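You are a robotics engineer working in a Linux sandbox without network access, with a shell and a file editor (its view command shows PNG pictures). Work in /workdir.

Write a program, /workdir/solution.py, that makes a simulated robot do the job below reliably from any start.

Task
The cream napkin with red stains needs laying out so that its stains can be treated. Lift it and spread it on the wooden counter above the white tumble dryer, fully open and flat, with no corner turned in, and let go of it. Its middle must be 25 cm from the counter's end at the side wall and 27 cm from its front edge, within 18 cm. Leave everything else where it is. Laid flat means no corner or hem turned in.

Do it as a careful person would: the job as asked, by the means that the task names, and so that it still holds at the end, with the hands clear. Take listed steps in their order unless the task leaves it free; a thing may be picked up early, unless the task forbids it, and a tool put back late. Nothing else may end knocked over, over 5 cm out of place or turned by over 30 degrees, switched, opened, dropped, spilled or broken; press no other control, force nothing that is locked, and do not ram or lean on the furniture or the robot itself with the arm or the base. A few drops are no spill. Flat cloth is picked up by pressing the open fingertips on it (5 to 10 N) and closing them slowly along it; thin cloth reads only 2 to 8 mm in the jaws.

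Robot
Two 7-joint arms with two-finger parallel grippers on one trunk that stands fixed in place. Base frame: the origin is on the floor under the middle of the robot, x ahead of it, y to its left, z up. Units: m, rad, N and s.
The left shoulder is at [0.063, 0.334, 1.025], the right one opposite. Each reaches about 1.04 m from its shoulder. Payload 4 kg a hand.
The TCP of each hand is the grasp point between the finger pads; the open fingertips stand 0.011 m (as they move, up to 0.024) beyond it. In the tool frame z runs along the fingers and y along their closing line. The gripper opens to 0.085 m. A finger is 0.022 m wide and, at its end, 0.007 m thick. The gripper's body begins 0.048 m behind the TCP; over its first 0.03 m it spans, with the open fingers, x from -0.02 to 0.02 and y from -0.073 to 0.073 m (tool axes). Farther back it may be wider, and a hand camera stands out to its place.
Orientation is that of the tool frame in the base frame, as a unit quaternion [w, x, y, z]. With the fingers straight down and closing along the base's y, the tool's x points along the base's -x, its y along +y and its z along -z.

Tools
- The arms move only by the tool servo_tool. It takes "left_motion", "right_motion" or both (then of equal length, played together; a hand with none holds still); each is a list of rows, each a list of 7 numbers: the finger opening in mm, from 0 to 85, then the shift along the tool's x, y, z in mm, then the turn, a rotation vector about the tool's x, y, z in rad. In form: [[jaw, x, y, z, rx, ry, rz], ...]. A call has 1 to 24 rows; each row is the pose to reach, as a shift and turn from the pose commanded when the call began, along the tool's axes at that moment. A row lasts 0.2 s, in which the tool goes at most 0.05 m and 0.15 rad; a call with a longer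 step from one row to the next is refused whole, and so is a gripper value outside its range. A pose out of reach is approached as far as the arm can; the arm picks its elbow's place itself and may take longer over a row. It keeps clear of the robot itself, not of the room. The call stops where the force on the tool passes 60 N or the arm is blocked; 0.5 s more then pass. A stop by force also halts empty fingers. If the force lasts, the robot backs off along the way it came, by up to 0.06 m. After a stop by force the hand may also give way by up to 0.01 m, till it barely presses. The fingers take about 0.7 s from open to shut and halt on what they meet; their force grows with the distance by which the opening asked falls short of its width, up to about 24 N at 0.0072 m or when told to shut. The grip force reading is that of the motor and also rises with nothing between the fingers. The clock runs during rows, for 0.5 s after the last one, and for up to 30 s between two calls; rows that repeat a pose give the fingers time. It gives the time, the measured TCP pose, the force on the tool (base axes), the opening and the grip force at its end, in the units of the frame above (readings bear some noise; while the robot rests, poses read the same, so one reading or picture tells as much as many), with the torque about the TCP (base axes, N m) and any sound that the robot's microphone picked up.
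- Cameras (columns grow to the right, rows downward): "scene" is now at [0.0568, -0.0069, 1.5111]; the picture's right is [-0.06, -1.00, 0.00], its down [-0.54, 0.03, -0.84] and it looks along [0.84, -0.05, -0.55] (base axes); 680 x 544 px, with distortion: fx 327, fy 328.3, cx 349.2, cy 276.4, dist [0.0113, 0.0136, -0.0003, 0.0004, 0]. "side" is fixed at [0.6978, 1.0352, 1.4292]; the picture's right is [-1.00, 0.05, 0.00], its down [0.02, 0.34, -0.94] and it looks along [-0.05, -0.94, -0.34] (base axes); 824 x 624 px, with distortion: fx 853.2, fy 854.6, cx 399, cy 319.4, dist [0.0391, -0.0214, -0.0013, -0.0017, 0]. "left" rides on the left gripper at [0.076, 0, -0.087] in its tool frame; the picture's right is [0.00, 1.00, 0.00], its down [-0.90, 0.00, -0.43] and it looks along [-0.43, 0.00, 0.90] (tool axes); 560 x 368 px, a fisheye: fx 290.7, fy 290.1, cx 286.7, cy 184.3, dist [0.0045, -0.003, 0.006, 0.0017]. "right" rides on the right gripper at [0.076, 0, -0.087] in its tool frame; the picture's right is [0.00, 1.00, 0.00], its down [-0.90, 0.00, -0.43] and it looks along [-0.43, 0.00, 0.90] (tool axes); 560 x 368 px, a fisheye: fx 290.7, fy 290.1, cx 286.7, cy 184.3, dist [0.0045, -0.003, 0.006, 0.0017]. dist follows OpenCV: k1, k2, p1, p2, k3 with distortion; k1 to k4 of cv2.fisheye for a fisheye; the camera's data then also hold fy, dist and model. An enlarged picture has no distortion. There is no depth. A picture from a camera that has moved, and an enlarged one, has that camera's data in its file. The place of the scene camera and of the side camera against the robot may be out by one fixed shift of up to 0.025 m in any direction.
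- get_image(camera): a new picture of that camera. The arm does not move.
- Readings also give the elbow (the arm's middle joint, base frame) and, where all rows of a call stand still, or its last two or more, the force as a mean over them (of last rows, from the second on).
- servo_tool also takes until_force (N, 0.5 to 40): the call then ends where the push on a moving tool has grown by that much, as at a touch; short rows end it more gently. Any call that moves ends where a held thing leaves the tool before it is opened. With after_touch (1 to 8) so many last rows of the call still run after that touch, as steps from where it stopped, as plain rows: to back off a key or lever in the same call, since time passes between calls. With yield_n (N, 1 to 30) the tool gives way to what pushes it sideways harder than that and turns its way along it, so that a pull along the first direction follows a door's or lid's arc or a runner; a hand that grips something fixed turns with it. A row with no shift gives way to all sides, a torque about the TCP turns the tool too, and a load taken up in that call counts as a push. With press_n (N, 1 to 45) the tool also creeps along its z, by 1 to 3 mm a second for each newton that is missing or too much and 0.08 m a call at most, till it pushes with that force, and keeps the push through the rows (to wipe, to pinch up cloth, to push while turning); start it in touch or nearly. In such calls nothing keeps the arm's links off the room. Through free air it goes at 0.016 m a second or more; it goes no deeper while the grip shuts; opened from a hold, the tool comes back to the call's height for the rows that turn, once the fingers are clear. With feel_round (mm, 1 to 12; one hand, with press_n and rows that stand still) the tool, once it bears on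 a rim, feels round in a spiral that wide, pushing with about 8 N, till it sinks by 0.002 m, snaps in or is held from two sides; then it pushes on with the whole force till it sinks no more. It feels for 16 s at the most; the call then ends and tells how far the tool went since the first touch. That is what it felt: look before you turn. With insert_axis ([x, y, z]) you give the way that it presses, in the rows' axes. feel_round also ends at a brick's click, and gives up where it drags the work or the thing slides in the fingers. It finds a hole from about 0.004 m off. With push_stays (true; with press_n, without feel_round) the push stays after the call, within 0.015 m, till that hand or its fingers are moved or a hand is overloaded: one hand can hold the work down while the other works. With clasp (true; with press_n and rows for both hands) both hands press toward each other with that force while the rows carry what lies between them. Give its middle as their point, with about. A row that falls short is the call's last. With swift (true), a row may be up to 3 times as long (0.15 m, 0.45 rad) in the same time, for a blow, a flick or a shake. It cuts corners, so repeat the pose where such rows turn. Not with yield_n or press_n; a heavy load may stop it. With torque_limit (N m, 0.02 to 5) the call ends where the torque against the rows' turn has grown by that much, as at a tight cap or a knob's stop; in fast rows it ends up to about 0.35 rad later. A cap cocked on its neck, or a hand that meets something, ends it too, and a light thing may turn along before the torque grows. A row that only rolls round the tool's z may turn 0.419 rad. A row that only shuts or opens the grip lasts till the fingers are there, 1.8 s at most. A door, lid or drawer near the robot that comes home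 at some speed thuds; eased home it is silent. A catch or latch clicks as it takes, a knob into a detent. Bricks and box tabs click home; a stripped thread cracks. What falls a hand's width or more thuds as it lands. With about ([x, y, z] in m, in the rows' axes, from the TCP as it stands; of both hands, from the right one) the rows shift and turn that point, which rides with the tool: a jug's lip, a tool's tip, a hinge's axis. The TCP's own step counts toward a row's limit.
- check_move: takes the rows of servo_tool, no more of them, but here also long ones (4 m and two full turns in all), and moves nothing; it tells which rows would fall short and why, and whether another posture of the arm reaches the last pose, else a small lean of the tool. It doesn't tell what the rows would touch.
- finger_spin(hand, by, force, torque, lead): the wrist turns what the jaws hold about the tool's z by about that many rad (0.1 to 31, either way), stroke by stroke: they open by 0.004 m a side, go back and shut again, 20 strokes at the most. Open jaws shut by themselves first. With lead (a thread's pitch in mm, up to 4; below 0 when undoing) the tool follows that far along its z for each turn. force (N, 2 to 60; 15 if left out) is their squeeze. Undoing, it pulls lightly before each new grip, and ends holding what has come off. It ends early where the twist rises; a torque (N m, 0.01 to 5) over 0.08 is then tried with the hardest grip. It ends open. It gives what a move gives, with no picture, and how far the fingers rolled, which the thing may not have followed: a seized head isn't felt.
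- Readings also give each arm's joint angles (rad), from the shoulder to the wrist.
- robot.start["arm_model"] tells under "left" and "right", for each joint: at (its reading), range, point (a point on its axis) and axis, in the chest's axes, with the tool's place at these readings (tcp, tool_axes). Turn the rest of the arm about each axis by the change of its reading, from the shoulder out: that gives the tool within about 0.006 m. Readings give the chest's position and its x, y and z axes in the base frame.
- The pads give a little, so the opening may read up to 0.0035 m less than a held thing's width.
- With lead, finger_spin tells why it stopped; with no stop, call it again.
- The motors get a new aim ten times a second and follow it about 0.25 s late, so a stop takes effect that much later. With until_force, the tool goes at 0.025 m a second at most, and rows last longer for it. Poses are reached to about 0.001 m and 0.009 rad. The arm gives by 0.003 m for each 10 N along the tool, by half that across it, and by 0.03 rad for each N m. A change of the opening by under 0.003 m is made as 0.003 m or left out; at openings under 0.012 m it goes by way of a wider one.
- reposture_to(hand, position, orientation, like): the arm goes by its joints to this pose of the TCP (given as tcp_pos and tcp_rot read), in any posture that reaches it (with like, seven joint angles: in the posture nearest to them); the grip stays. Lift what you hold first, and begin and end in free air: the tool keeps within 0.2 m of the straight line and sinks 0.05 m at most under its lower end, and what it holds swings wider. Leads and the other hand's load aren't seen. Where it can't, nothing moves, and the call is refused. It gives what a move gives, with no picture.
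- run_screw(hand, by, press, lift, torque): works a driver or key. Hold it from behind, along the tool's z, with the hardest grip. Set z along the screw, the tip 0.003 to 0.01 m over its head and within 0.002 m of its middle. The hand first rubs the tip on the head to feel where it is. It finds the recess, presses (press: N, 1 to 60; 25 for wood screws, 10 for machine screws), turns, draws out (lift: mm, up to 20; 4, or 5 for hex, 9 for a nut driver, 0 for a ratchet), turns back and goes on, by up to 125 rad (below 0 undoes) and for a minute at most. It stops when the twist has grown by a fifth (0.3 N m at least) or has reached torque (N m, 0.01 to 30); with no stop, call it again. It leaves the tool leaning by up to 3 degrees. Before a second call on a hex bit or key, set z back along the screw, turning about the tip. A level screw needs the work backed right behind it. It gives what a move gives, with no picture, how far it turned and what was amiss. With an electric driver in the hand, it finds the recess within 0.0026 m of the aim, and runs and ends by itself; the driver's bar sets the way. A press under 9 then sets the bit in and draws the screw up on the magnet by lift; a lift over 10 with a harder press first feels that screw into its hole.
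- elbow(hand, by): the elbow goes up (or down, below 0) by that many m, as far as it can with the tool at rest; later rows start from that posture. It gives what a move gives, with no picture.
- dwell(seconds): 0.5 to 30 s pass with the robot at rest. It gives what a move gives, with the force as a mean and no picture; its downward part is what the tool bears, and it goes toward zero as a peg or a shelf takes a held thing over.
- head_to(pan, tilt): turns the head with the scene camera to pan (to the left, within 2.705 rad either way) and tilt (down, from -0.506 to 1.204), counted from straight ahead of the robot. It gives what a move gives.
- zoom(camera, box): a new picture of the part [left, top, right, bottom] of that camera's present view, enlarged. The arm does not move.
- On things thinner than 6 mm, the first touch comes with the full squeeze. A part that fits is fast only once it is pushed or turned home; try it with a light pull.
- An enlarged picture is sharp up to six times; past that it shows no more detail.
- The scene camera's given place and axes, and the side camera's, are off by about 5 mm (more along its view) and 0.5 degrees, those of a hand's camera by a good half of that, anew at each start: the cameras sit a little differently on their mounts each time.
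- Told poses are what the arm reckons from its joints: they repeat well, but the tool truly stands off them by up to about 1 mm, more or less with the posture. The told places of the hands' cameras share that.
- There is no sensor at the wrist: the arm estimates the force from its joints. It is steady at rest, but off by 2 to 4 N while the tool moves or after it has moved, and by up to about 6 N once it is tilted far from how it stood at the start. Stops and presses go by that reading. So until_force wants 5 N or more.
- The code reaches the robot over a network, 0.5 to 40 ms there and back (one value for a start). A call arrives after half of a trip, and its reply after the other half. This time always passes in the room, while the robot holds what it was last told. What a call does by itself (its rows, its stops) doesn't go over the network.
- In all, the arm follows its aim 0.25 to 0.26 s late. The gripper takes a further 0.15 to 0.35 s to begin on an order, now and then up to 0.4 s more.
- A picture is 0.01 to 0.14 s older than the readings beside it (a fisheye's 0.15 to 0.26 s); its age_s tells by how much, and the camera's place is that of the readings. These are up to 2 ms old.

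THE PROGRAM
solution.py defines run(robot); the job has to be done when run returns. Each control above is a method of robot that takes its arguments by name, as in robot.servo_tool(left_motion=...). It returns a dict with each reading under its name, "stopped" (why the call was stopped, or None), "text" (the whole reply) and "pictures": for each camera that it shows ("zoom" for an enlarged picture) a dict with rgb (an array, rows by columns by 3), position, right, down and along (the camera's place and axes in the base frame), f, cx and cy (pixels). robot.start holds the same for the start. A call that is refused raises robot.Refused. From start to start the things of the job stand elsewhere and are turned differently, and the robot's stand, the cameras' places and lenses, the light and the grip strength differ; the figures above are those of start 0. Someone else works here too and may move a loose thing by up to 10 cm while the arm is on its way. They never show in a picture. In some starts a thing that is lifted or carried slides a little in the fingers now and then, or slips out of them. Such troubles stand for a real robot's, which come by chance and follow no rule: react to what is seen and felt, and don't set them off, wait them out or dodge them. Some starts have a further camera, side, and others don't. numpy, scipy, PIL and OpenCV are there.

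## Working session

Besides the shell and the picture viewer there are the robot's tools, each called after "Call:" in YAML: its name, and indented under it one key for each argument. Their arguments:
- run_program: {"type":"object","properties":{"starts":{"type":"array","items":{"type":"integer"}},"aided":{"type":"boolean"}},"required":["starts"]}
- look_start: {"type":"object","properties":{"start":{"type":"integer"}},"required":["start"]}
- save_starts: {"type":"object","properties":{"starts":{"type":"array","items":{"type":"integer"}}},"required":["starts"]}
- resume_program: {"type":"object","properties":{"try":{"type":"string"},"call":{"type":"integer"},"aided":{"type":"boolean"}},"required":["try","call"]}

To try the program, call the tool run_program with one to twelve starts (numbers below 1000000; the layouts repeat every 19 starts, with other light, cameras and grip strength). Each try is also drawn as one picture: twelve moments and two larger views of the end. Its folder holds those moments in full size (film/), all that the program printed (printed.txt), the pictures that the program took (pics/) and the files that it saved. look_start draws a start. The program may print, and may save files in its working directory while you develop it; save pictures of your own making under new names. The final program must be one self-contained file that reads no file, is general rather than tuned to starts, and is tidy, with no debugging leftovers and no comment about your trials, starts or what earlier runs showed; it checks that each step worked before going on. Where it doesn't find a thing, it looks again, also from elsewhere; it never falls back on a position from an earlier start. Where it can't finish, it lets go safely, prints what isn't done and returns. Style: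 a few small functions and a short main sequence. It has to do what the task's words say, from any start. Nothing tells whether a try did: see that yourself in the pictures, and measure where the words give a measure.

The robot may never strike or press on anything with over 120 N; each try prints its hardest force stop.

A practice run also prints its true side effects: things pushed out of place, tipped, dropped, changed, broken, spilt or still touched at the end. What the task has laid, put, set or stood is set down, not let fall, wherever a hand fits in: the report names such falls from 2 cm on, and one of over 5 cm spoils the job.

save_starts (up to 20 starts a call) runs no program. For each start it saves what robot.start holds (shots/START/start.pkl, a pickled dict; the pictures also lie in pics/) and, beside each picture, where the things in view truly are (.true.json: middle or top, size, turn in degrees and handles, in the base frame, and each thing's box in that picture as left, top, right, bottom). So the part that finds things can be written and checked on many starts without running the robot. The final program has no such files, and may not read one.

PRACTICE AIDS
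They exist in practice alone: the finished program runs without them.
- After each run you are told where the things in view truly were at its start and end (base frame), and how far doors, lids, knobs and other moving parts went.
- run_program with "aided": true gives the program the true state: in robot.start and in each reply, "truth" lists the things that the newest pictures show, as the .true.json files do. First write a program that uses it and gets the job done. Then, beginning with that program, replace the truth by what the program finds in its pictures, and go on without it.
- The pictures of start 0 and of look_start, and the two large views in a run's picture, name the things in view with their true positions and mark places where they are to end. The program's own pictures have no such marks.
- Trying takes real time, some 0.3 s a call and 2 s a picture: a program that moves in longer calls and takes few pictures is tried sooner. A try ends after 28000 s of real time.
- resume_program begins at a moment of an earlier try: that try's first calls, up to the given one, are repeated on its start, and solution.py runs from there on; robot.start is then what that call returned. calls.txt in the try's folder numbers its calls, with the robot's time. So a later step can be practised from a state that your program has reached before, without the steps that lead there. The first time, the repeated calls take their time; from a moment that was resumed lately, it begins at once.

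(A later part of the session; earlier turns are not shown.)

```bash
cd /workdir && cat main.py && cat dev.py && cat summ.py
```

```text
"""Lift the stained napkin by two corners and spread it on the counter above the dryer."""
from collections import namedtuple

import cv2
import numpy as np
from scipy.spatial.transform import Rotation

FROM_FRONT, FROM_WALL, TOLERANCE = 0.27, 0.25, 0.18
AIM = FROM_FRONT - 0.065, FROM_WALL + 0.045     # within the tolerance, and within the left arm's reach
ROUNDS = 8

HANDS = ("left", "right")
SIDE = {"left": 1, "right": -1}
UP = np.array([0.0, 0.0, 1.0])
SHOULDER = {hand: np.array([0.063, 0.334 * SIDE[hand], 1.025]) for hand in HANDS}
WRIST_TO_TCP, TCP_TO_TIPS, WRIST_REACH = 0.31, 0.026, 0.71
INSET = 0.044       # from a corner to its pinch, along the bisector
PINCH_MM = 40       # opening of the fingers where they meet the cloth

CELL = 0.002
GRID = np.stack(np.meshgrid(np.arange(0.25, 1.3, CELL), np.arange(-0.9, 1.0, CELL), indexing="ij"), -1)

Counter = namedtuple("Counter", "origin back left tint")
Corner = namedtuple("Corner", "tip inward angle")
Napkin = namedtuple("Napkin", "middle size corners mask square")
Grip = namedtuple("Grip", "corners yaw way whole")      # way: 1 by the near edge, -1 by the far edge


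class Unfinished(Exception):
    pass


def unit(vector):
    return vector / (np.linalg.norm(vector) + 1e-12)


def heading(vector):
    return np.degrees(np.arctan2(vector[1], vector[0]))


def to_base(counter, depth, along, height=0.0):
    return counter.origin + depth * counter.back + along * counter.left + height * UP


def to_counter(counter, points):
    """The points' distances from the front edge and from the side wall."""
    offsets = points[..., :2] - counter.origin[:2]
    return offsets @ counter.back[:2], offsets @ counter.left[:2]


# ---------------------------------------------------------------- moving

def attitude(yaw, tilt):
    """The hand with its closing line level, its camera toward `yaw` and its fingers leaning that way."""
    return Rotation.from_euler("ZYZ", [yaw, 180 - tilt, 180], degrees=True)


def shoulder_to_wrist(hand, place, turn):
    return place - turn.apply(WRIST_TO_TCP * UP) - SHOULDER[hand]


def overreach(hand, place, turn):
    return max(0, np.linalg.norm(shoulder_to_wrist(hand, place, turn)) - WRIST_REACH)


def reaching(hand, point, yaw):
    """The most upright pose in reach that has the fingertips at the point."""
    turns = (attitude(yaw, tilt) for tilt in range(8, 76))
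    poses = ((point - turn.apply(TCP_TO_TIPS * UP), turn) for turn in turns)
    return min(poses, key=lambda pose: overreach(hand, *pose))


class Arms:
    """Moves the hands through poses (place, turn) of the base frame and keeps the latest readings."""

    def __init__(self, robot):
        self.robot, self.state = robot, robot.start
        self.jaw = dict.fromkeys(HANDS, 85)

    def place(self, hand):
        return np.array(self.state[hand + "_tcp_pos"])

    def turn(self, hand):
        return Rotation.from_quat(np.roll(self.state[hand + "_tcp_rot"], -1))

    def tips(self, hand):
        return self.place(hand) + self.turn(hand).apply(TCP_TO_TIPS * UP)

    def holding(self):
        return [hand for hand in HANDS if self.jaw[hand] == 0 and self.state[hand + "_grip_width"] > 0.001]

    def reached(self, poses):
        return all(np.linalg.norm(self.place(hand) - place) < 0.012 and (self.turn(hand).inv() * turn).magnitude() < 0.2
                   for hand, (place, turn) in poses.items())

    def pictures(self, hands=HANDS):
        return {hand: self.robot.get_image(camera=hand)["pictures"][hand] for hand in hands}

    def row(self, hand, place, turn):
        to_tool = self.turn(hand).inv()
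        return [float(value) for value in (self.jaw[hand], *to_tool.apply(place - self.place(hand)) * 1000,
                                           *(to_tool * turn).as_rotvec())]

    def play(self, rows, **options):
        try:
            self.state = self.robot.servo_tool(**{hand + "_motion": rows[hand] for hand in rows}, **options)
        except self.robot.Refused:
            return False
        return not self.state["stopped"]

    def move(self, *stages, step=0.02):
        """Each stage maps hands to poses. False if the motion was stopped or fell short."""
        last, path = {hand: (self.place(hand), self.turn(hand)) for hand in stages[0]}, []
        for stage in stages:
            legs = {h: (stage[h][0] - p, (r.inv() * stage[h][1]).as_rotvec()) for h, (p, r) in last.items()}
            count = 1 + int(max(max(np.linalg.norm(d) / step, np.linalg.norm(w) / 0.13) for d, w in legs.values()))
            path += [{h: (p + part * legs[h][0], r * Rotation.from_rotvec(part * legs[h][1]))
                      for h, (p, r) in last.items()} for part in np.linspace(0, 1, count + 1)[1:]]
            last = stage
        return all(self.play({hand: [self.row(hand, *poses[hand]) for poses in piece] for hand in last})
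                   and self.reached(piece[-1]) for piece in (path[i:i + 24] for i in range(0, len(path), 24)))

    def slide(self, shifts, count, jaw=None, **options):
        """Shifts hands in `count` even rows, while their fingers go evenly to the opening `jaw`."""
        rows = {hand: [self.row(hand, self.place(hand) + part * by, self.turn(hand))
                       for part in np.linspace(0, 1, count + 1)[1:]] for hand, by in shifts.items()}
        for hand in shifts if jaw is not None else ():
            for row, opening in zip(rows[hand], np.linspace(self.jaw[hand], jaw, count + 1)[1:]):
                row[0] = float(opening)
            rows[hand] += rows[hand][-1:] * 3
            self.jaw[hand] = jaw
        return self.play(rows, **options)

    def swing(self, hand, pose):
        """Takes an empty hand to the pose by the joints, with the elbow up and so clear of the wall."""
        if not self.reached({hand: pose}):
            bearing = -SIDE[hand] * np.radians(heading(shoulder_to_wrist(hand, *pose)))
            try:
                self.state = self.robot.reposture_to(hand=hand, position=pose[0].tolist(),
                                                     orientation=np.roll(pose[1].as_quat(), 1).tolist(),
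                                                     like=[bearing + 0.15, 0.4, 0.25, 1.2, 0, 1.2, 0])
            except self.robot.Refused:
                self.move({hand: pose})
        return self.reached({hand: pose})


# ---------------------------------------------------------------- seeing

def top_view(picture, height, grid):
    """A hand camera's picture on the level plane at `height`: log(R/G), log(G/B) and what is seen."""
    rays = np.dstack([grid, np.full(grid.shape[:2], height)]) - picture["position"]
    x, y, z = (rays @ np.asarray(picture[axis]) for axis in ("right", "down", "along"))
    radius = np.hypot(x, y) + 1e-9
    angle = np.arctan2(radius, z)
    scale = angle * np.polyval([*picture["dist"][::-1], 1], angle ** 2) / radius
    columns, rows = picture["f"] * x * scale + picture["cx"], picture["fy"] * y * scale + picture["cy"]
    smooth = cv2.GaussianBlur(picture["rgb"].astype(np.float32), (0, 0), 0.8)
    bright = cv2.erode(smooth[..., 0], np.ones((3, 3))) > 0.3 * np.percentile(smooth[..., 0], 90)
    view = cv2.remap(np.dstack([smooth + 4, bright.astype(np.float32)]), columns.astype(np.float32),
                     rows.astype(np.float32), cv2.INTER_LINEAR, borderValue=(1, 1, 1, 0))
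    return np.log(view[..., 0] / view[..., 1]), np.log(view[..., 1] / view[..., 2]), view[..., 3] > 0.99


def wood_tint(picture):
    """The wood is the most yellow of the large surfaces; its tint stands in for a white balance."""
    red, green, blue = cv2.blur(picture["rgb"].astype(np.float32) + 4, (5, 5)).T
    redness, yellowness = np.log(red / green), np.log(green / blue)
    wood = yellowness > np.percentile(yellowness, 90) - 0.08
    return np.median(redness[wood]), np.median(yellowness[wood])


def surfaces(picture, tint, height, grid=GRID):
    """Masks of wood, of cloth (cream or red) and of red stains on the grid."""
    redness, yellowness, seen = top_view(picture, height, grid)
    redness, yellowness = redness - tint[0], yellowness - tint[1]
    stain = seen & (redness > 0.2) & (yellowness < -0.08)
    wood = seen & ~stain & (yellowness > -0.2)
    cloth = seen & ~wood & (yellowness > -0.39) & (redness > -0.33)
    return wood, cloth, stain


def best_patch(mask, weight, width):
    """The connected part of the mask, thin lines removed, that holds the most weight."""
    disc = cv2.getStructuringElement(cv2.MORPH_ELLIPSE, (width, width))
    count, labels = cv2.connectedComponents(cv2.morphologyEx(np.uint8(mask), cv2.MORPH_OPEN, disc))
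    scores = np.bincount(labels[weight], minlength=count + 1)[1:]
    return (labels == 1 + np.argmax(scores)) & (scores.max() > 0)


def counter_height(pictures, tint):
    """The height at which both hands' views of the wood agree best."""
    def disagreement(height):
        views = [surfaces(pictures[hand], tint[hand], height, GRID[::2, ::2]) for hand in HANDS]
        (wood_a, cloth_a, _), (wood_b, cloth_b, _) = views
        return np.sum(wood_a & cloth_b | wood_b & cloth_a) / (1 + np.sum(wood_a & wood_b))
    rough = min(np.arange(0.74, 1.06, 0.02), key=disagreement)
    return min(rough + np.arange(-0.015, 0.016, 0.003), key=disagreement)


def find_counter(pictures):
    """The counter's frame, with its origin where the front edge meets the side wall, or None."""
    tint = {hand: wood_tint(pictures[hand]) for hand in HANDS}
    height = counter_height(pictures, tint)
    wood, pale, _ = np.any([surfaces(pictures[hand], tint[hand], height) for hand in HANDS], 0)
    top = best_patch(wood, wood, 7)
    columns = np.flatnonzero(top.sum(0) * CELL > 0.1)
    if len(columns) * CELL < 0.5:
        return None
    front = GRID[top[:, columns].argmax(0), columns]
    dx, dy, x, y = cv2.fitLine(front.astype(np.float32), cv2.DIST_L1, 0, 1e-3, 1e-3).ravel()
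    left = np.sign(dy) * np.array([dx, dy, 0.0])
    counter = Counter(np.array([x, y, height]), np.cross(left, UP), left, tint)
    depth, along = to_counter(counter, GRID)
    strip = (depth > 0.03) & (depth < 0.35)
    end = np.percentile(along[top & strip], 0.3)
    wall_in_view = np.mean(pale[strip & (abs(along - end + 0.03) < 0.01)]) > 0.5
    return counter._replace(origin=to_base(counter, 0, end)) if wall_in_view else None


def corners_of(mask, height, arm=0.04):
    """The sharp outward corners of the mask's outline, counter-clockwise."""
    cells = max(cv2.findContours(np.uint8(mask), cv2.RETR_EXTERNAL, cv2.CHAIN_APPROX_NONE)[0], key=len)[:, 0]
    ring = GRID[cells[:, 1], cells[:, 0]]
    length = np.r_[0, np.cumsum(np.linalg.norm(np.diff(ring, axis=0), axis=1))]
    marks, n = np.arange(0, length[-1], CELL), int(arm / CELL)
    outline = np.c_[np.interp(marks, length, ring[:, 0]), np.interp(marks, length, ring[:, 1]), 0 * marks + height]
    ahead = np.roll(outline, -n, 0) - np.roll(outline, -(n // 3), 0)
    behind = np.roll(outline, n, 0) - np.roll(outline, n // 3, 0)
    angles = np.degrees(np.arctan2(np.cross(ahead, behind)[:, 2], np.sum(ahead * behind, 1))) % 360
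    chord = np.linalg.norm(np.roll(outline, n, 0) - np.roll(outline, -n, 0), axis=1) + 1e-6 * marks
    sharpest = chord == np.min([np.roll(chord, i) for i in range(-n, n + 1)], 0)
    return [Corner(outline[i], unit(unit(ahead[i]) + unit(behind[i])), angles[i])
            for i in np.flatnonzero(sharpest & (angles < 130))]


def is_square(corners, middle, size):
    """True if the outline has four equal sides and all four corners fully out."""
    if len(corners) != 4:
        return False
    tips = np.array([corner.tip for corner in corners])
    sides = np.linalg.norm(tips - np.roll(tips, 1, 0), axis=1)
    spokes = np.linalg.norm(tips - middle, axis=1) * np.sqrt(2)
    return sides.min() > 0.94 * sides.max() and spokes.min() > 0.94 * size


def find_napkin(pictures, counter):
    """The stained cloth on the counter from the better view, or None. It is square if all clear views say so."""
    height, (depth, along) = counter.origin[2], to_counter(counter, GRID)
    views = []
    for hand, picture in pictures.items():
        wood, cloth, stain = surfaces(picture, counter.tint[hand], height)
        cloth &= (depth > 0.004) & (depth < 0.56) & (along > 0.004)
        mask = best_patch(cloth, stain & cloth, 5)
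        size = np.sqrt(mask.sum()) * CELL
        if size > 0.07:
            middle, corners = np.r_[GRID[mask].mean(0), height], corners_of(mask, height)
            clear = wood[(cv2.dilate(np.uint8(mask), np.ones((7, 7))) > 0) & ~mask].mean()
            merit = clear - 0.3 * np.linalg.norm((middle - picture["position"])[:2])
            views.append((merit, clear, Napkin(middle, size, corners, mask, is_square(corners, middle, size))))
    if not views:
        return None
    best = max(views, key=lambda view: view[0])[2]
    return best._replace(square=best.square and all(napkin.square for _, clear, napkin in views if clear > 0.95))


def free_depth(pictures, counter, napkin, lane):
    """How far back the counter is bare at this distance from the wall, or None if the napkin has no room."""
    depth, along = to_counter(counter, GRID)
    wood = np.any([surfaces(pictures[hand], counter.tint[hand], counter.origin[2])[0] for hand in HANDS], 0)
    taken = cv2.morphologyEx(np.uint8(~wood & ~napkin.mask), cv2.MORPH_OPEN, np.ones((15, 15))) > 0
    free = depth[taken & (abs(along - lane) < 0.18) & (depth > 0.1)].min(initial=1.0)
    return free if free > 0.35 else None


def drift(picture, tint, napkin, corner, span=32, search=20):
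    """How far a close view shows the cloth round a corner from where it was seen before."""
    i, j = np.round(((corner.tip + INSET * corner.inward)[:2] - GRID[0, 0]) / CELL).astype(int)
    cells = np.arange(-span - search, span + search + 1)
    grid = GRID[0, 0] + CELL * np.stack(np.meshgrid(i + cells, j + cells, indexing="ij"), -1)
    wood, cloth, _ = surfaces(picture, tint, corner.tip[2], grid)
    before = np.pad(napkin.mask, span)[i:i + 2 * span + 1, j:j + 2 * span + 1]
    fit = cv2.matchTemplate(np.float32(cloth) - wood, 2 * np.float32(before) - 1, cv2.TM_CCORR)
    return np.r_[CELL * (np.array(np.unravel_index(fit.argmax(), fit.shape)) - search), 0]


def look_for(arms, what, find, *known, y=0.0):
    """Looks with both hands, from other places too, until `find` makes out something."""
    for x, dy in ((0.46, 0), (0.5, 0.2), (0.45, -0.2), (0.46, 0.4), (0.54, 0)):
        for hand in HANDS if y + dy > 0 else HANDS[::-1]:
            arms.swing(hand, (np.array([x, np.clip(y + dy, -0.1, 0.25) + 0.2 * SIDE[hand], 1.25]), attitude(0, 42)))
        found = find(arms.pictures(), *known)
        if found:
            return found
    raise Unfinished(f"{what} was not found")


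# ---------------------------------------------------------------- handling the cloth

def choose_grip(napkin, counter, side):
    """The ends of the edge that looks most like a whole hem, the near one if it can be; else one corner."""
    grips, clear_of_wall = [], to_counter(counter, napkin.middle)[1] > 0.45
    for a, b in zip(napkin.corners, napkin.corners[1:] + napkin.corners[:1]):
        across, length = unit(a.tip - b.tip) @ counter.left, np.linalg.norm(a.tip - b.tip) / side
        flaw = abs(1 - length) + sum(max(0, abs(corner.angle - 80) - 10) for corner in (a, b)) / 100
        if length > 0.75 and across > 0.65:
            whole = flaw < 0.1 and napkin.size > 0.9 * side
            grips.append((flaw, Grip({"left": a, "right": b}, heading(a.tip - b.tip) - 90, 1, whole)))
        elif length > 0.75 and across < -0.65 and clear_of_wall:
            grips.append((flaw + 0.1, Grip({"left": b, "right": a}, heading(b.tip - a.tip) - 90, -1, False)))
    for corner in napkin.corners:
        hand, yaw = "left" if corner.inward[1] < 0 else "right", np.clip(heading(corner.inward), -50, 50)
        grips.append((10 + corner.angle / 100 - corner.inward[0], Grip({hand: corner}, yaw + 45 * SIDE[hand], 1, False)))
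    if not grips:
        raise Unfinished("the napkin shows no corner to take")
    return min(grips, key=lambda entry: entry[0])[1]


def touch(arms, counter, napkin, grip):
    """Sets the open fingertips on the cloth inside each corner. False if it is not where it was seen."""
    def drifts():
        return {hand: drift(picture, counter.tint[hand], napkin, grip.corners[hand])
                for hand, picture in arms.pictures(spots).items()}

    spots = {hand: corner.tip + INSET * corner.inward for hand, corner in grip.corners.items()}
    for hand in sorted(spots, key=lambda hand: -SIDE[hand] * napkin.middle[1]):
        if not arms.swing(hand, reaching(hand, spots[hand] + 0.06 * UP, grip.yaw - 45 * SIDE[hand])):
            return False
    seen = drifts()
    if max(map(np.linalg.norm, seen.values())) > 0.025:
        return False
    arms.slide({hand: spots[hand] + seen[hand] + 0.025 * UP - arms.tips(hand) for hand in spots}, 3, PINCH_MM)
    if any(arms.slide({hand: -0.075 * UP}, 22, until_force=5) for hand in spots):
        return False
    if grip.whole:
        counter.origin[2] = min(arms.tips(hand)[2] for hand in spots)
    return (abs(counter.origin[2] - napkin.middle[2]) < 0.012
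            and all(np.linalg.norm(now - seen[hand]) < 0.018 for hand, now in drifts().items()))


def pinch(arms, hands):
    """Shuts the fingers slowly while they press on the cloth. True if all of them then hold it."""
    still = dict.fromkeys(hands, 0 * UP)
    arms.slide(still, 4, press_n=7)
    if not arms.slide(still, 12, 0, press_n=7):
        arms.slide(still, 4, 0, press_n=7)
    arms.slide(dict.fromkeys(hands, 0.03 * UP), 4)
    return set(arms.holding()) == set(hands)


def carry_and_lay(arms, counter, spot, way, side, free):
    """Lifts the taut edge till the cloth hangs free, then draws it down so that the loose edge trails."""
    def stage(behind, along, height, right_yaw=10):
        places = {hand: to_base(counter, spot[0] + way * behind, along + SIDE[hand] * half, height) for hand in HANDS}
        return {hand: reaching(hand, places[hand], heading(counter.back) + yaw)
                for hand, yaw in zip(HANDS, (-43, right_yaw))}

    half = np.linalg.norm(arms.tips("left") - arms.tips("right")) / 2
    source, lane = to_counter(counter, (arms.tips("left") + arms.tips("right")) / 2)[1], spot[1]
    last = 0.065 - side / 2
    first = min(last + side + 0.03, free - 0.04 - spot[0] if way > 0 else spot[0] - 0.05)
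    while first > 0 and any(overreach(hand, *pose) for hand, pose in stage(first, lane, side - 0.04).items()):
        first -= 0.005
    legs = [[stage(0, source, side - 0.01, np.interp(source, (0.35, 0.75), (10, 45)))],
            [stage(0, lane, side - 0.01), stage(first - 0.06, lane, side - 0.02), stage(first, lane, side - 0.04)],
            [stage(first - 0.005, lane, side - 0.055), stage(first - 0.1, lane, side - 0.1),
             stage(last + 0.02, lane, 0.04, 30), stage(last, lane, 0.025, 35), stage(last, lane, 0.003, 35)]]
    return all(arms.move(*leg) and len(arms.holding()) == 2 for leg in legs)


def trail(arms, counter, hand, lane, side):
    """Draws a cloth that hangs from one hand out along the counter, so that it does not fall in a heap."""
    def stage(depth, outward, height):
        place = to_base(counter, depth, lane + SIDE[hand] * outward, height)
        return {hand: reaching(hand, place, heading(counter.back) - 35 * SIDE[hand])}

    other = HANDS[hand == "left"]
    arms.slide({other: 0.05 * SIDE[other] * counter.left - 0.1 * counter.back}, 4, 85)
    arms.swing(other, (np.array([0.46, 0.05 + 0.35 * SIDE[other], 1.25]), attitude(0, 42)))
    arms.move(stage(0.22, -0.1, 1.3 * side), stage(0.28, -0.19, 1.25 * side), stage(0.26, -0.12, 1.12 * side),
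              stage(0.12, 0.2, 0.03))


def release(arms, counter, stroke=0.0):
    """Sets held corners down, opens the fingers on them and strokes them outward to take the folds out."""
    hands = arms.holding()
    if hands:
        arms.slide({hand: (counter.origin[2] + 0.003 - arms.tips(hand)[2]) * UP for hand in hands}, 12)
        arms.slide(dict.fromkeys(hands, 0 * UP), 4, press_n=4)
        arms.slide({hand: 0.004 * SIDE[hand] * counter.left for hand in hands}, 8, PINCH_MM - 4, press_n=4)
        arms.slide({hand: 0.35 * abs(stroke) * SIDE[hand] * counter.left - stroke * counter.back for hand in hands},
                   10, press_n=4)
    low = [hand for hand in HANDS if arms.tips(hand)[2] < counter.origin[2] + 0.1]
    arms.slide({hand: 0.06 * UP * (hand in low) for hand in HANDS}, 4)
    arms.slide({hand: (0.04 * UP - 0.03 * counter.back) * (hand in low) for hand in HANDS}, 3, 85)


def lay_out(arms, counter, napkin, side):
    """One round. A napkin that shows no whole hem is first opened out in front of the robot."""
    grip = choose_grip(napkin, counter, side)
    ahead = to_counter(counter, np.zeros(3))[1] + 0.05
    spot = AIM if grip.whole else (0.235 - 0.035 * grip.way, ahead)
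    free = look_for(arms, "room for the napkin", free_depth, counter, napkin, spot[1])
    if touch(arms, counter, napkin, grip) and pinch(arms, grip.corners):
        if len(grip.corners) == 2 and carry_and_lay(arms, counter, spot, grip.way, side, free):
            return release(arms, counter, 0.028 * grip.way)
        if len(arms.holding()) == 1:
            trail(arms, counter, arms.holding()[0], ahead, side)
    release(arms, counter)


def spread(arms):
    counter = look_for(arms, "the counter", find_counter)
    napkin = look_for(arms, "the napkin", find_napkin, counter)
    side = napkin.size
    for _ in range(ROUNDS):
        lay_out(arms, counter, napkin, side)
        between_hands = (arms.place("left") + arms.place("right")) / 2
        napkin = look_for(arms, "the napkin", find_napkin, counter, y=between_hands[1])
        side = max(side, napkin.size)
        miss = np.linalg.norm(napkin.middle - to_base(counter, FROM_FRONT, FROM_WALL))
        if napkin.square and napkin.size > 0.9 * side and miss < TOLERANCE - 0.03:
            return miss
    raise Unfinished(f"the napkin does not lie flat in its place; its middle is {100 * miss:.0f} cm from it")


def run(robot):
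    try:
        print(f"The napkin lies flat, its middle {100 * spread(Arms(robot)):.0f} cm from the place asked.")
    except Unfinished as reason:
        print(f"Not done: {reason}.")


# ======== development wrapper
import time as _time
class _Log:
    def __init__(s,robot):
        s._r=robot; s.start=robot.start; s.Refused=robot.Refused; s.f=open('log.txt','w'); s.n=0; s.k=0; s.t=None
    def __getattr__(s,name):
        fn=getattr(s._r,name)
        def call(**kw):
            import sys
            who=[]; fr=sys._getframe(1)
            while fr and len(who)<9:
                if fr.f_code.co_name not in('play','<genexpr>','<dictcomp>','<listcomp>','<lambda>','run','spread','lay_out','g') and 'solution' in fr.f_code.co_filename: who.append(fr.f_code.co_name)
                fr=fr.f_back
            s.n+=1
            try: r=fn(**kw)
            except Exception as e:
                s.f.write(f'#{s.n} {name} REFUSED {e}\n'); s.f.flush(); raise
            o={k:v for k,v in kw.items() if 'motion' not in k and k not in('like','orientation','position')}
            s.f.write(f"#{s.n} [{r.get('time_s',0):.1f}] {'<'.join(who)} {name} {o} stop={r['stopped']}\n")
            if name!='get_image':
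                f=lambda v,n=3:' '.join(f'{x:.{n}f}' for x in v)
                for h in HANDS:
                    if name!='servo_tool' or h+'_motion' in kw:
                        s.f.write(f"     {h[0]} {f(r[h+'_tcp_pos'])} F {f(r[h+'_force'],1)} w {r[h+'_grip_width']} el {f(r[h+'_elbow'],2)} q {f(r[h+'_joint angles'],1)}\n")
                t=r.get('truth') or []
                for x in (t['things'] if isinstance(t,dict) else t):
                    if 'napkin' in x['name']: s.t=x; s.f.write(f"     T {x['centre']} top {x['top_z']} open {x.get('lies_open')} {x.get('own_corners')}\n")
                for l in r['text'].split('\n'):
                    if 'sound' in l or 'heard' in l or 'short' in l: s.f.write('     ! '+l+'\n')
            s.f.flush(); return r
        return call
_note=[None]
def _wrap(name):
    fn=globals()[name]
    def g(*a,**k):
        r=fn(*a,**k)
        if isinstance(r,Napkin): txt=f"mid {r.middle.round(3)} size {r.size:.3f} sq {r.square} "+' '.join(f'{c.tip[:2].round(3)}/{heading(c.inward):.0f}/{c.angle:.0f}' for c in r.corners)
        elif isinstance(r,Grip): txt=f"{ {h:c.tip[:2].round(3) for h,c in r.corners.items()} } yaw {r.yaw:.0f} way {r.way} whole {r.whole}"
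        else: txt=repr(r)
        if name=='find_napkin':
            import pickle
            _note[0].k+=1; pickle.dump((a[0],tuple(a[1]),_note[0].t),open(f'final{_note[0].k:02d}.pkl','wb'))
        _note[0].f.write(f'   > {name}: {txt}\n'); _note[0].f.flush(); return r
    globals()[name]=g
for _n in ('find_counter','find_napkin','drift','touch','pinch','carry_and_lay','choose_grip','free_depth'):
    if _n in globals(): _wrap(_n)
_run=run
def run(robot):
    np.set_printoptions(precision=3,suppress=True,linewidth=250)
    _note[0]=_Log(robot); _run(_note[0])
import sys,re,glob
for d in sorted(glob.glob(f'runs/{sys.argv[1]}_*'),key=lambda d:int(d.split('start')[1])):
    L=open(d+'/log.txt').read().split('\n')
    print('==',d, 'calls',sum(l.startswith('#') for l in L))
    last=''
    for l in L:
        if l.startswith('#'): last=l
        if l.startswith('#') and 'stop=None' not in l and 'as much as was asked' not in l: print('  ',l[:230])
        if l.strip().startswith('!'): print('  ',last[:50],l.strip()[:200])
        if not l.startswith('#') and any(k in l for k in sys.argv[2:]): print('  ',last.split()[0] if last else '',l.strip()[:200])
```

```bash
cd /workdir && cat main.py dev.py > solution.py && python -c "import solution" && ls runs | tail -5
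```

```text
012_start68
013_start0
013_start11
013_start5
013_start6
```

Call:
run_program:
  starts: [11,2,5]
  aided: true

```text
start 11: the program ran to its end; ended at 84 s after 34 calls; force stops 0; side effects: none; picture: runs/014_start11/film.png
truly, at the start (base frame, m): stained napkin middle [0.701, 0.356, 0.91], its own corners [[0.82, 0.544, 0.911], [0.525, 0.477, 0.911], [0.586, 0.179, 0.911], [0.881, 0.246, 0.911]], 100% lying open; folding space top [0.803, -0.206, 0.91], turned -85.0 degrees; utility light switch middle [0.227, -0.497, 1.15], turned to 20.0 degrees (shut 0.0, open 20.0); tumble dryer program dial middle [0.541, -0.134, 0.776], turned to -0.0 degrees (shut 0.0, open 315.0)
truly, at the end (base frame, m): stained napkin middle [0.729, -0.156, 0.911], its own corners [[0.865, 0.019, 0.911], [0.569, -0.023, 0.911], [0.598, -0.316, 0.915], [0.896, -0.283, 0.913]], 100% lying open; folding space top [0.803, -0.206, 0.91], turned -85.0 degrees; utility light switch middle [0.227, -0.497, 1.15], turned to 20.0 degrees (shut 0.0, open 20.0)
truly, parts that move: utility light switch turns from 0 (shut) to 20 (open) degrees: 20 at the start, 20 to 20 on the way, 20 at the end; tumble dryer program dial turns from 0 (shut) to 315 (open) degrees: -0 at the start, -0 to -0 on the way, -0 at the end; iron heat dial turns from 0 (shut) to 270 (open) degrees: 0 at the start, 0 to 0 on the way, 0 at the end; tumble dryer water tank slides from 0 (shut) to 200 (open) mm: 0 at the start, 0 to 0 on the way, 0 at the end; laundry cupboard right door turns from 0 (shut) to 100 (open) degrees: 0 at the start, 0 to 0 on the way, 0 at the end; tumble dryer power button slides from 0 (shut) to 2 (open) mm: -0 at the start, -0 to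 -0 on the way, -0 at the end; tumble dryer start button slides from 0 (shut) to 2 (open) mm: -0 at the start, -0 to -0 on the way, -0 at the end
The napkin lies flat, its middle 8 cm from the place asked.

start 2: the program ran to its end; ended at 86 s after 34 calls; force stops 0; side effects: none; picture: runs/014_start2/film.png
truly, at the start (base frame, m): stained napkin middle [0.749, 0.239, 0.91], its own corners [[0.885, 0.414, 0.911], [0.585, 0.376, 0.911], [0.617, 0.074, 0.911], [0.918, 0.112, 0.911]], 100% lying open; folding space top [0.797, -0.33, 0.91], turned -90.0 degrees; utility light switch middle [0.195, -0.565, 1.15], turned to 20.0 degrees (shut 0.0, open 20.0)
truly, at the end (base frame, m): stained napkin middle [0.734, -0.268, 0.911], its own corners [[0.893, -0.113, 0.911], [0.592, -0.116, 0.911], [0.581, -0.411, 0.916], [0.881, -0.417, 0.911]], 100% lying open; folding space top [0.797, -0.33, 0.91], turned -90.0 degrees; utility light switch middle [0.195, -0.565, 1.15], turned to 20.0 degrees (shut 0.0, open 20.0)
truly, parts that move: utility light switch turns from 0 (shut) to 20 (open) degrees: 20 at the start, 20 to 20 on the way, 20 at the end; iron heat dial turns from 0 (shut) to 270 (open) degrees: 0 at the start, 0 to 0 on the way, 0 at the end; tumble dryer water tank slides from 0 (shut) to 200 (open) mm: 0 at the start, 0 to 0 on the way, 0 at the end; tumble dryer program dial turns from 0 (shut) to 315 (open) degrees: -0 at the start, -0 to -0 on the way, -0 at the end; laundry cupboard right door turns from 0 (shut) to 100 (open) degrees: 0 at the start, 0 to 0 on the way, 0 at the end; tumble dryer power button slides from 0 (shut) to 2 (open) mm: -0 at the start, -0 to -0 on the way, -0 at the end; tumble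 dryer start button slides from 0 (shut) to 2 (open) mm: -0 at the start, -0 to -0 on the way, -0 at the end
The napkin lies flat, its middle 8 cm from the place asked.

start 5: the program ran to its end; ended at 81 s after 34 calls; force stops 0; side effects: none; picture: runs/014_start5/film.png
truly, at the start (base frame, m): stained napkin middle [0.758, 0.213, 0.91], its own corners [[0.911, 0.374, 0.911], [0.609, 0.366, 0.911], [0.61, 0.062, 0.911], [0.913, 0.07, 0.911]], 100% lying open; folding space top [0.747, -0.358, 0.91], turned -96.0 degrees; utility light switch middle [0.125, -0.53, 1.15], turned to 20.0 degrees (shut 0.0, open 20.0); tumble dryer water tank middle [0.606, -0.063, 0.768], slid to 0.0 (shut 0.0, open 0.2); tumble dryer program dial middle [0.505, -0.236, 0.776], turned to -0.0 degrees (shut 0.0, open 315.0)
truly, at the end (base frame, m): stained napkin middle [0.686, -0.308, 0.911], its own corners [[0.859, -0.171, 0.911], [0.564, -0.136, 0.914], [0.522, -0.432, 0.915], [0.819, -0.472, 0.911]], 100% lying open; folding space top [0.747, -0.358, 0.91], turned -96.0 degrees; utility light switch middle [0.125, -0.53, 1.15], turned to 20.0 degrees (shut 0.0, open 20.0)
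truly, parts that move: utility light switch turns from 0 (shut) to 20 (open) degrees: 20 at the start, 20 to 20 on the way, 20 at the end; tumble dryer water tank slides from 0 (shut) to 200 (open) mm: 0 at the start, 0 to 0 on the way, 0 at the end; tumble dryer program dial turns from 0 (shut) to 315 (open) degrees: -0 at the start, -0 to -0 on the way, -0 at the end; iron heat dial turns from 0 (shut) to 270 (open) degrees: 0 at the start, 0 to 0 on the way, 0 at the end; laundry cupboard right door turns from 0 (shut) to 100 (open) degrees: 0 at the start, 0 to 0 on the way, 0 at the end; iron socket switch turns from 0 (shut) to 20 (open) degrees: 20 at the start, 20 to 20 on the way, 20 at the end; tumble dryer power button slides from 0 (shut) to 2 (open) mm: -0 at the start, -0 to -0 on the way, -0 at the end; tumble dryer start button slides from 0 (shut) to 2 (open) mm: -0 at the start, -0 to -0 on the way, -0 at the end
The napkin lies flat, its middle 7 cm from the place asked.
```

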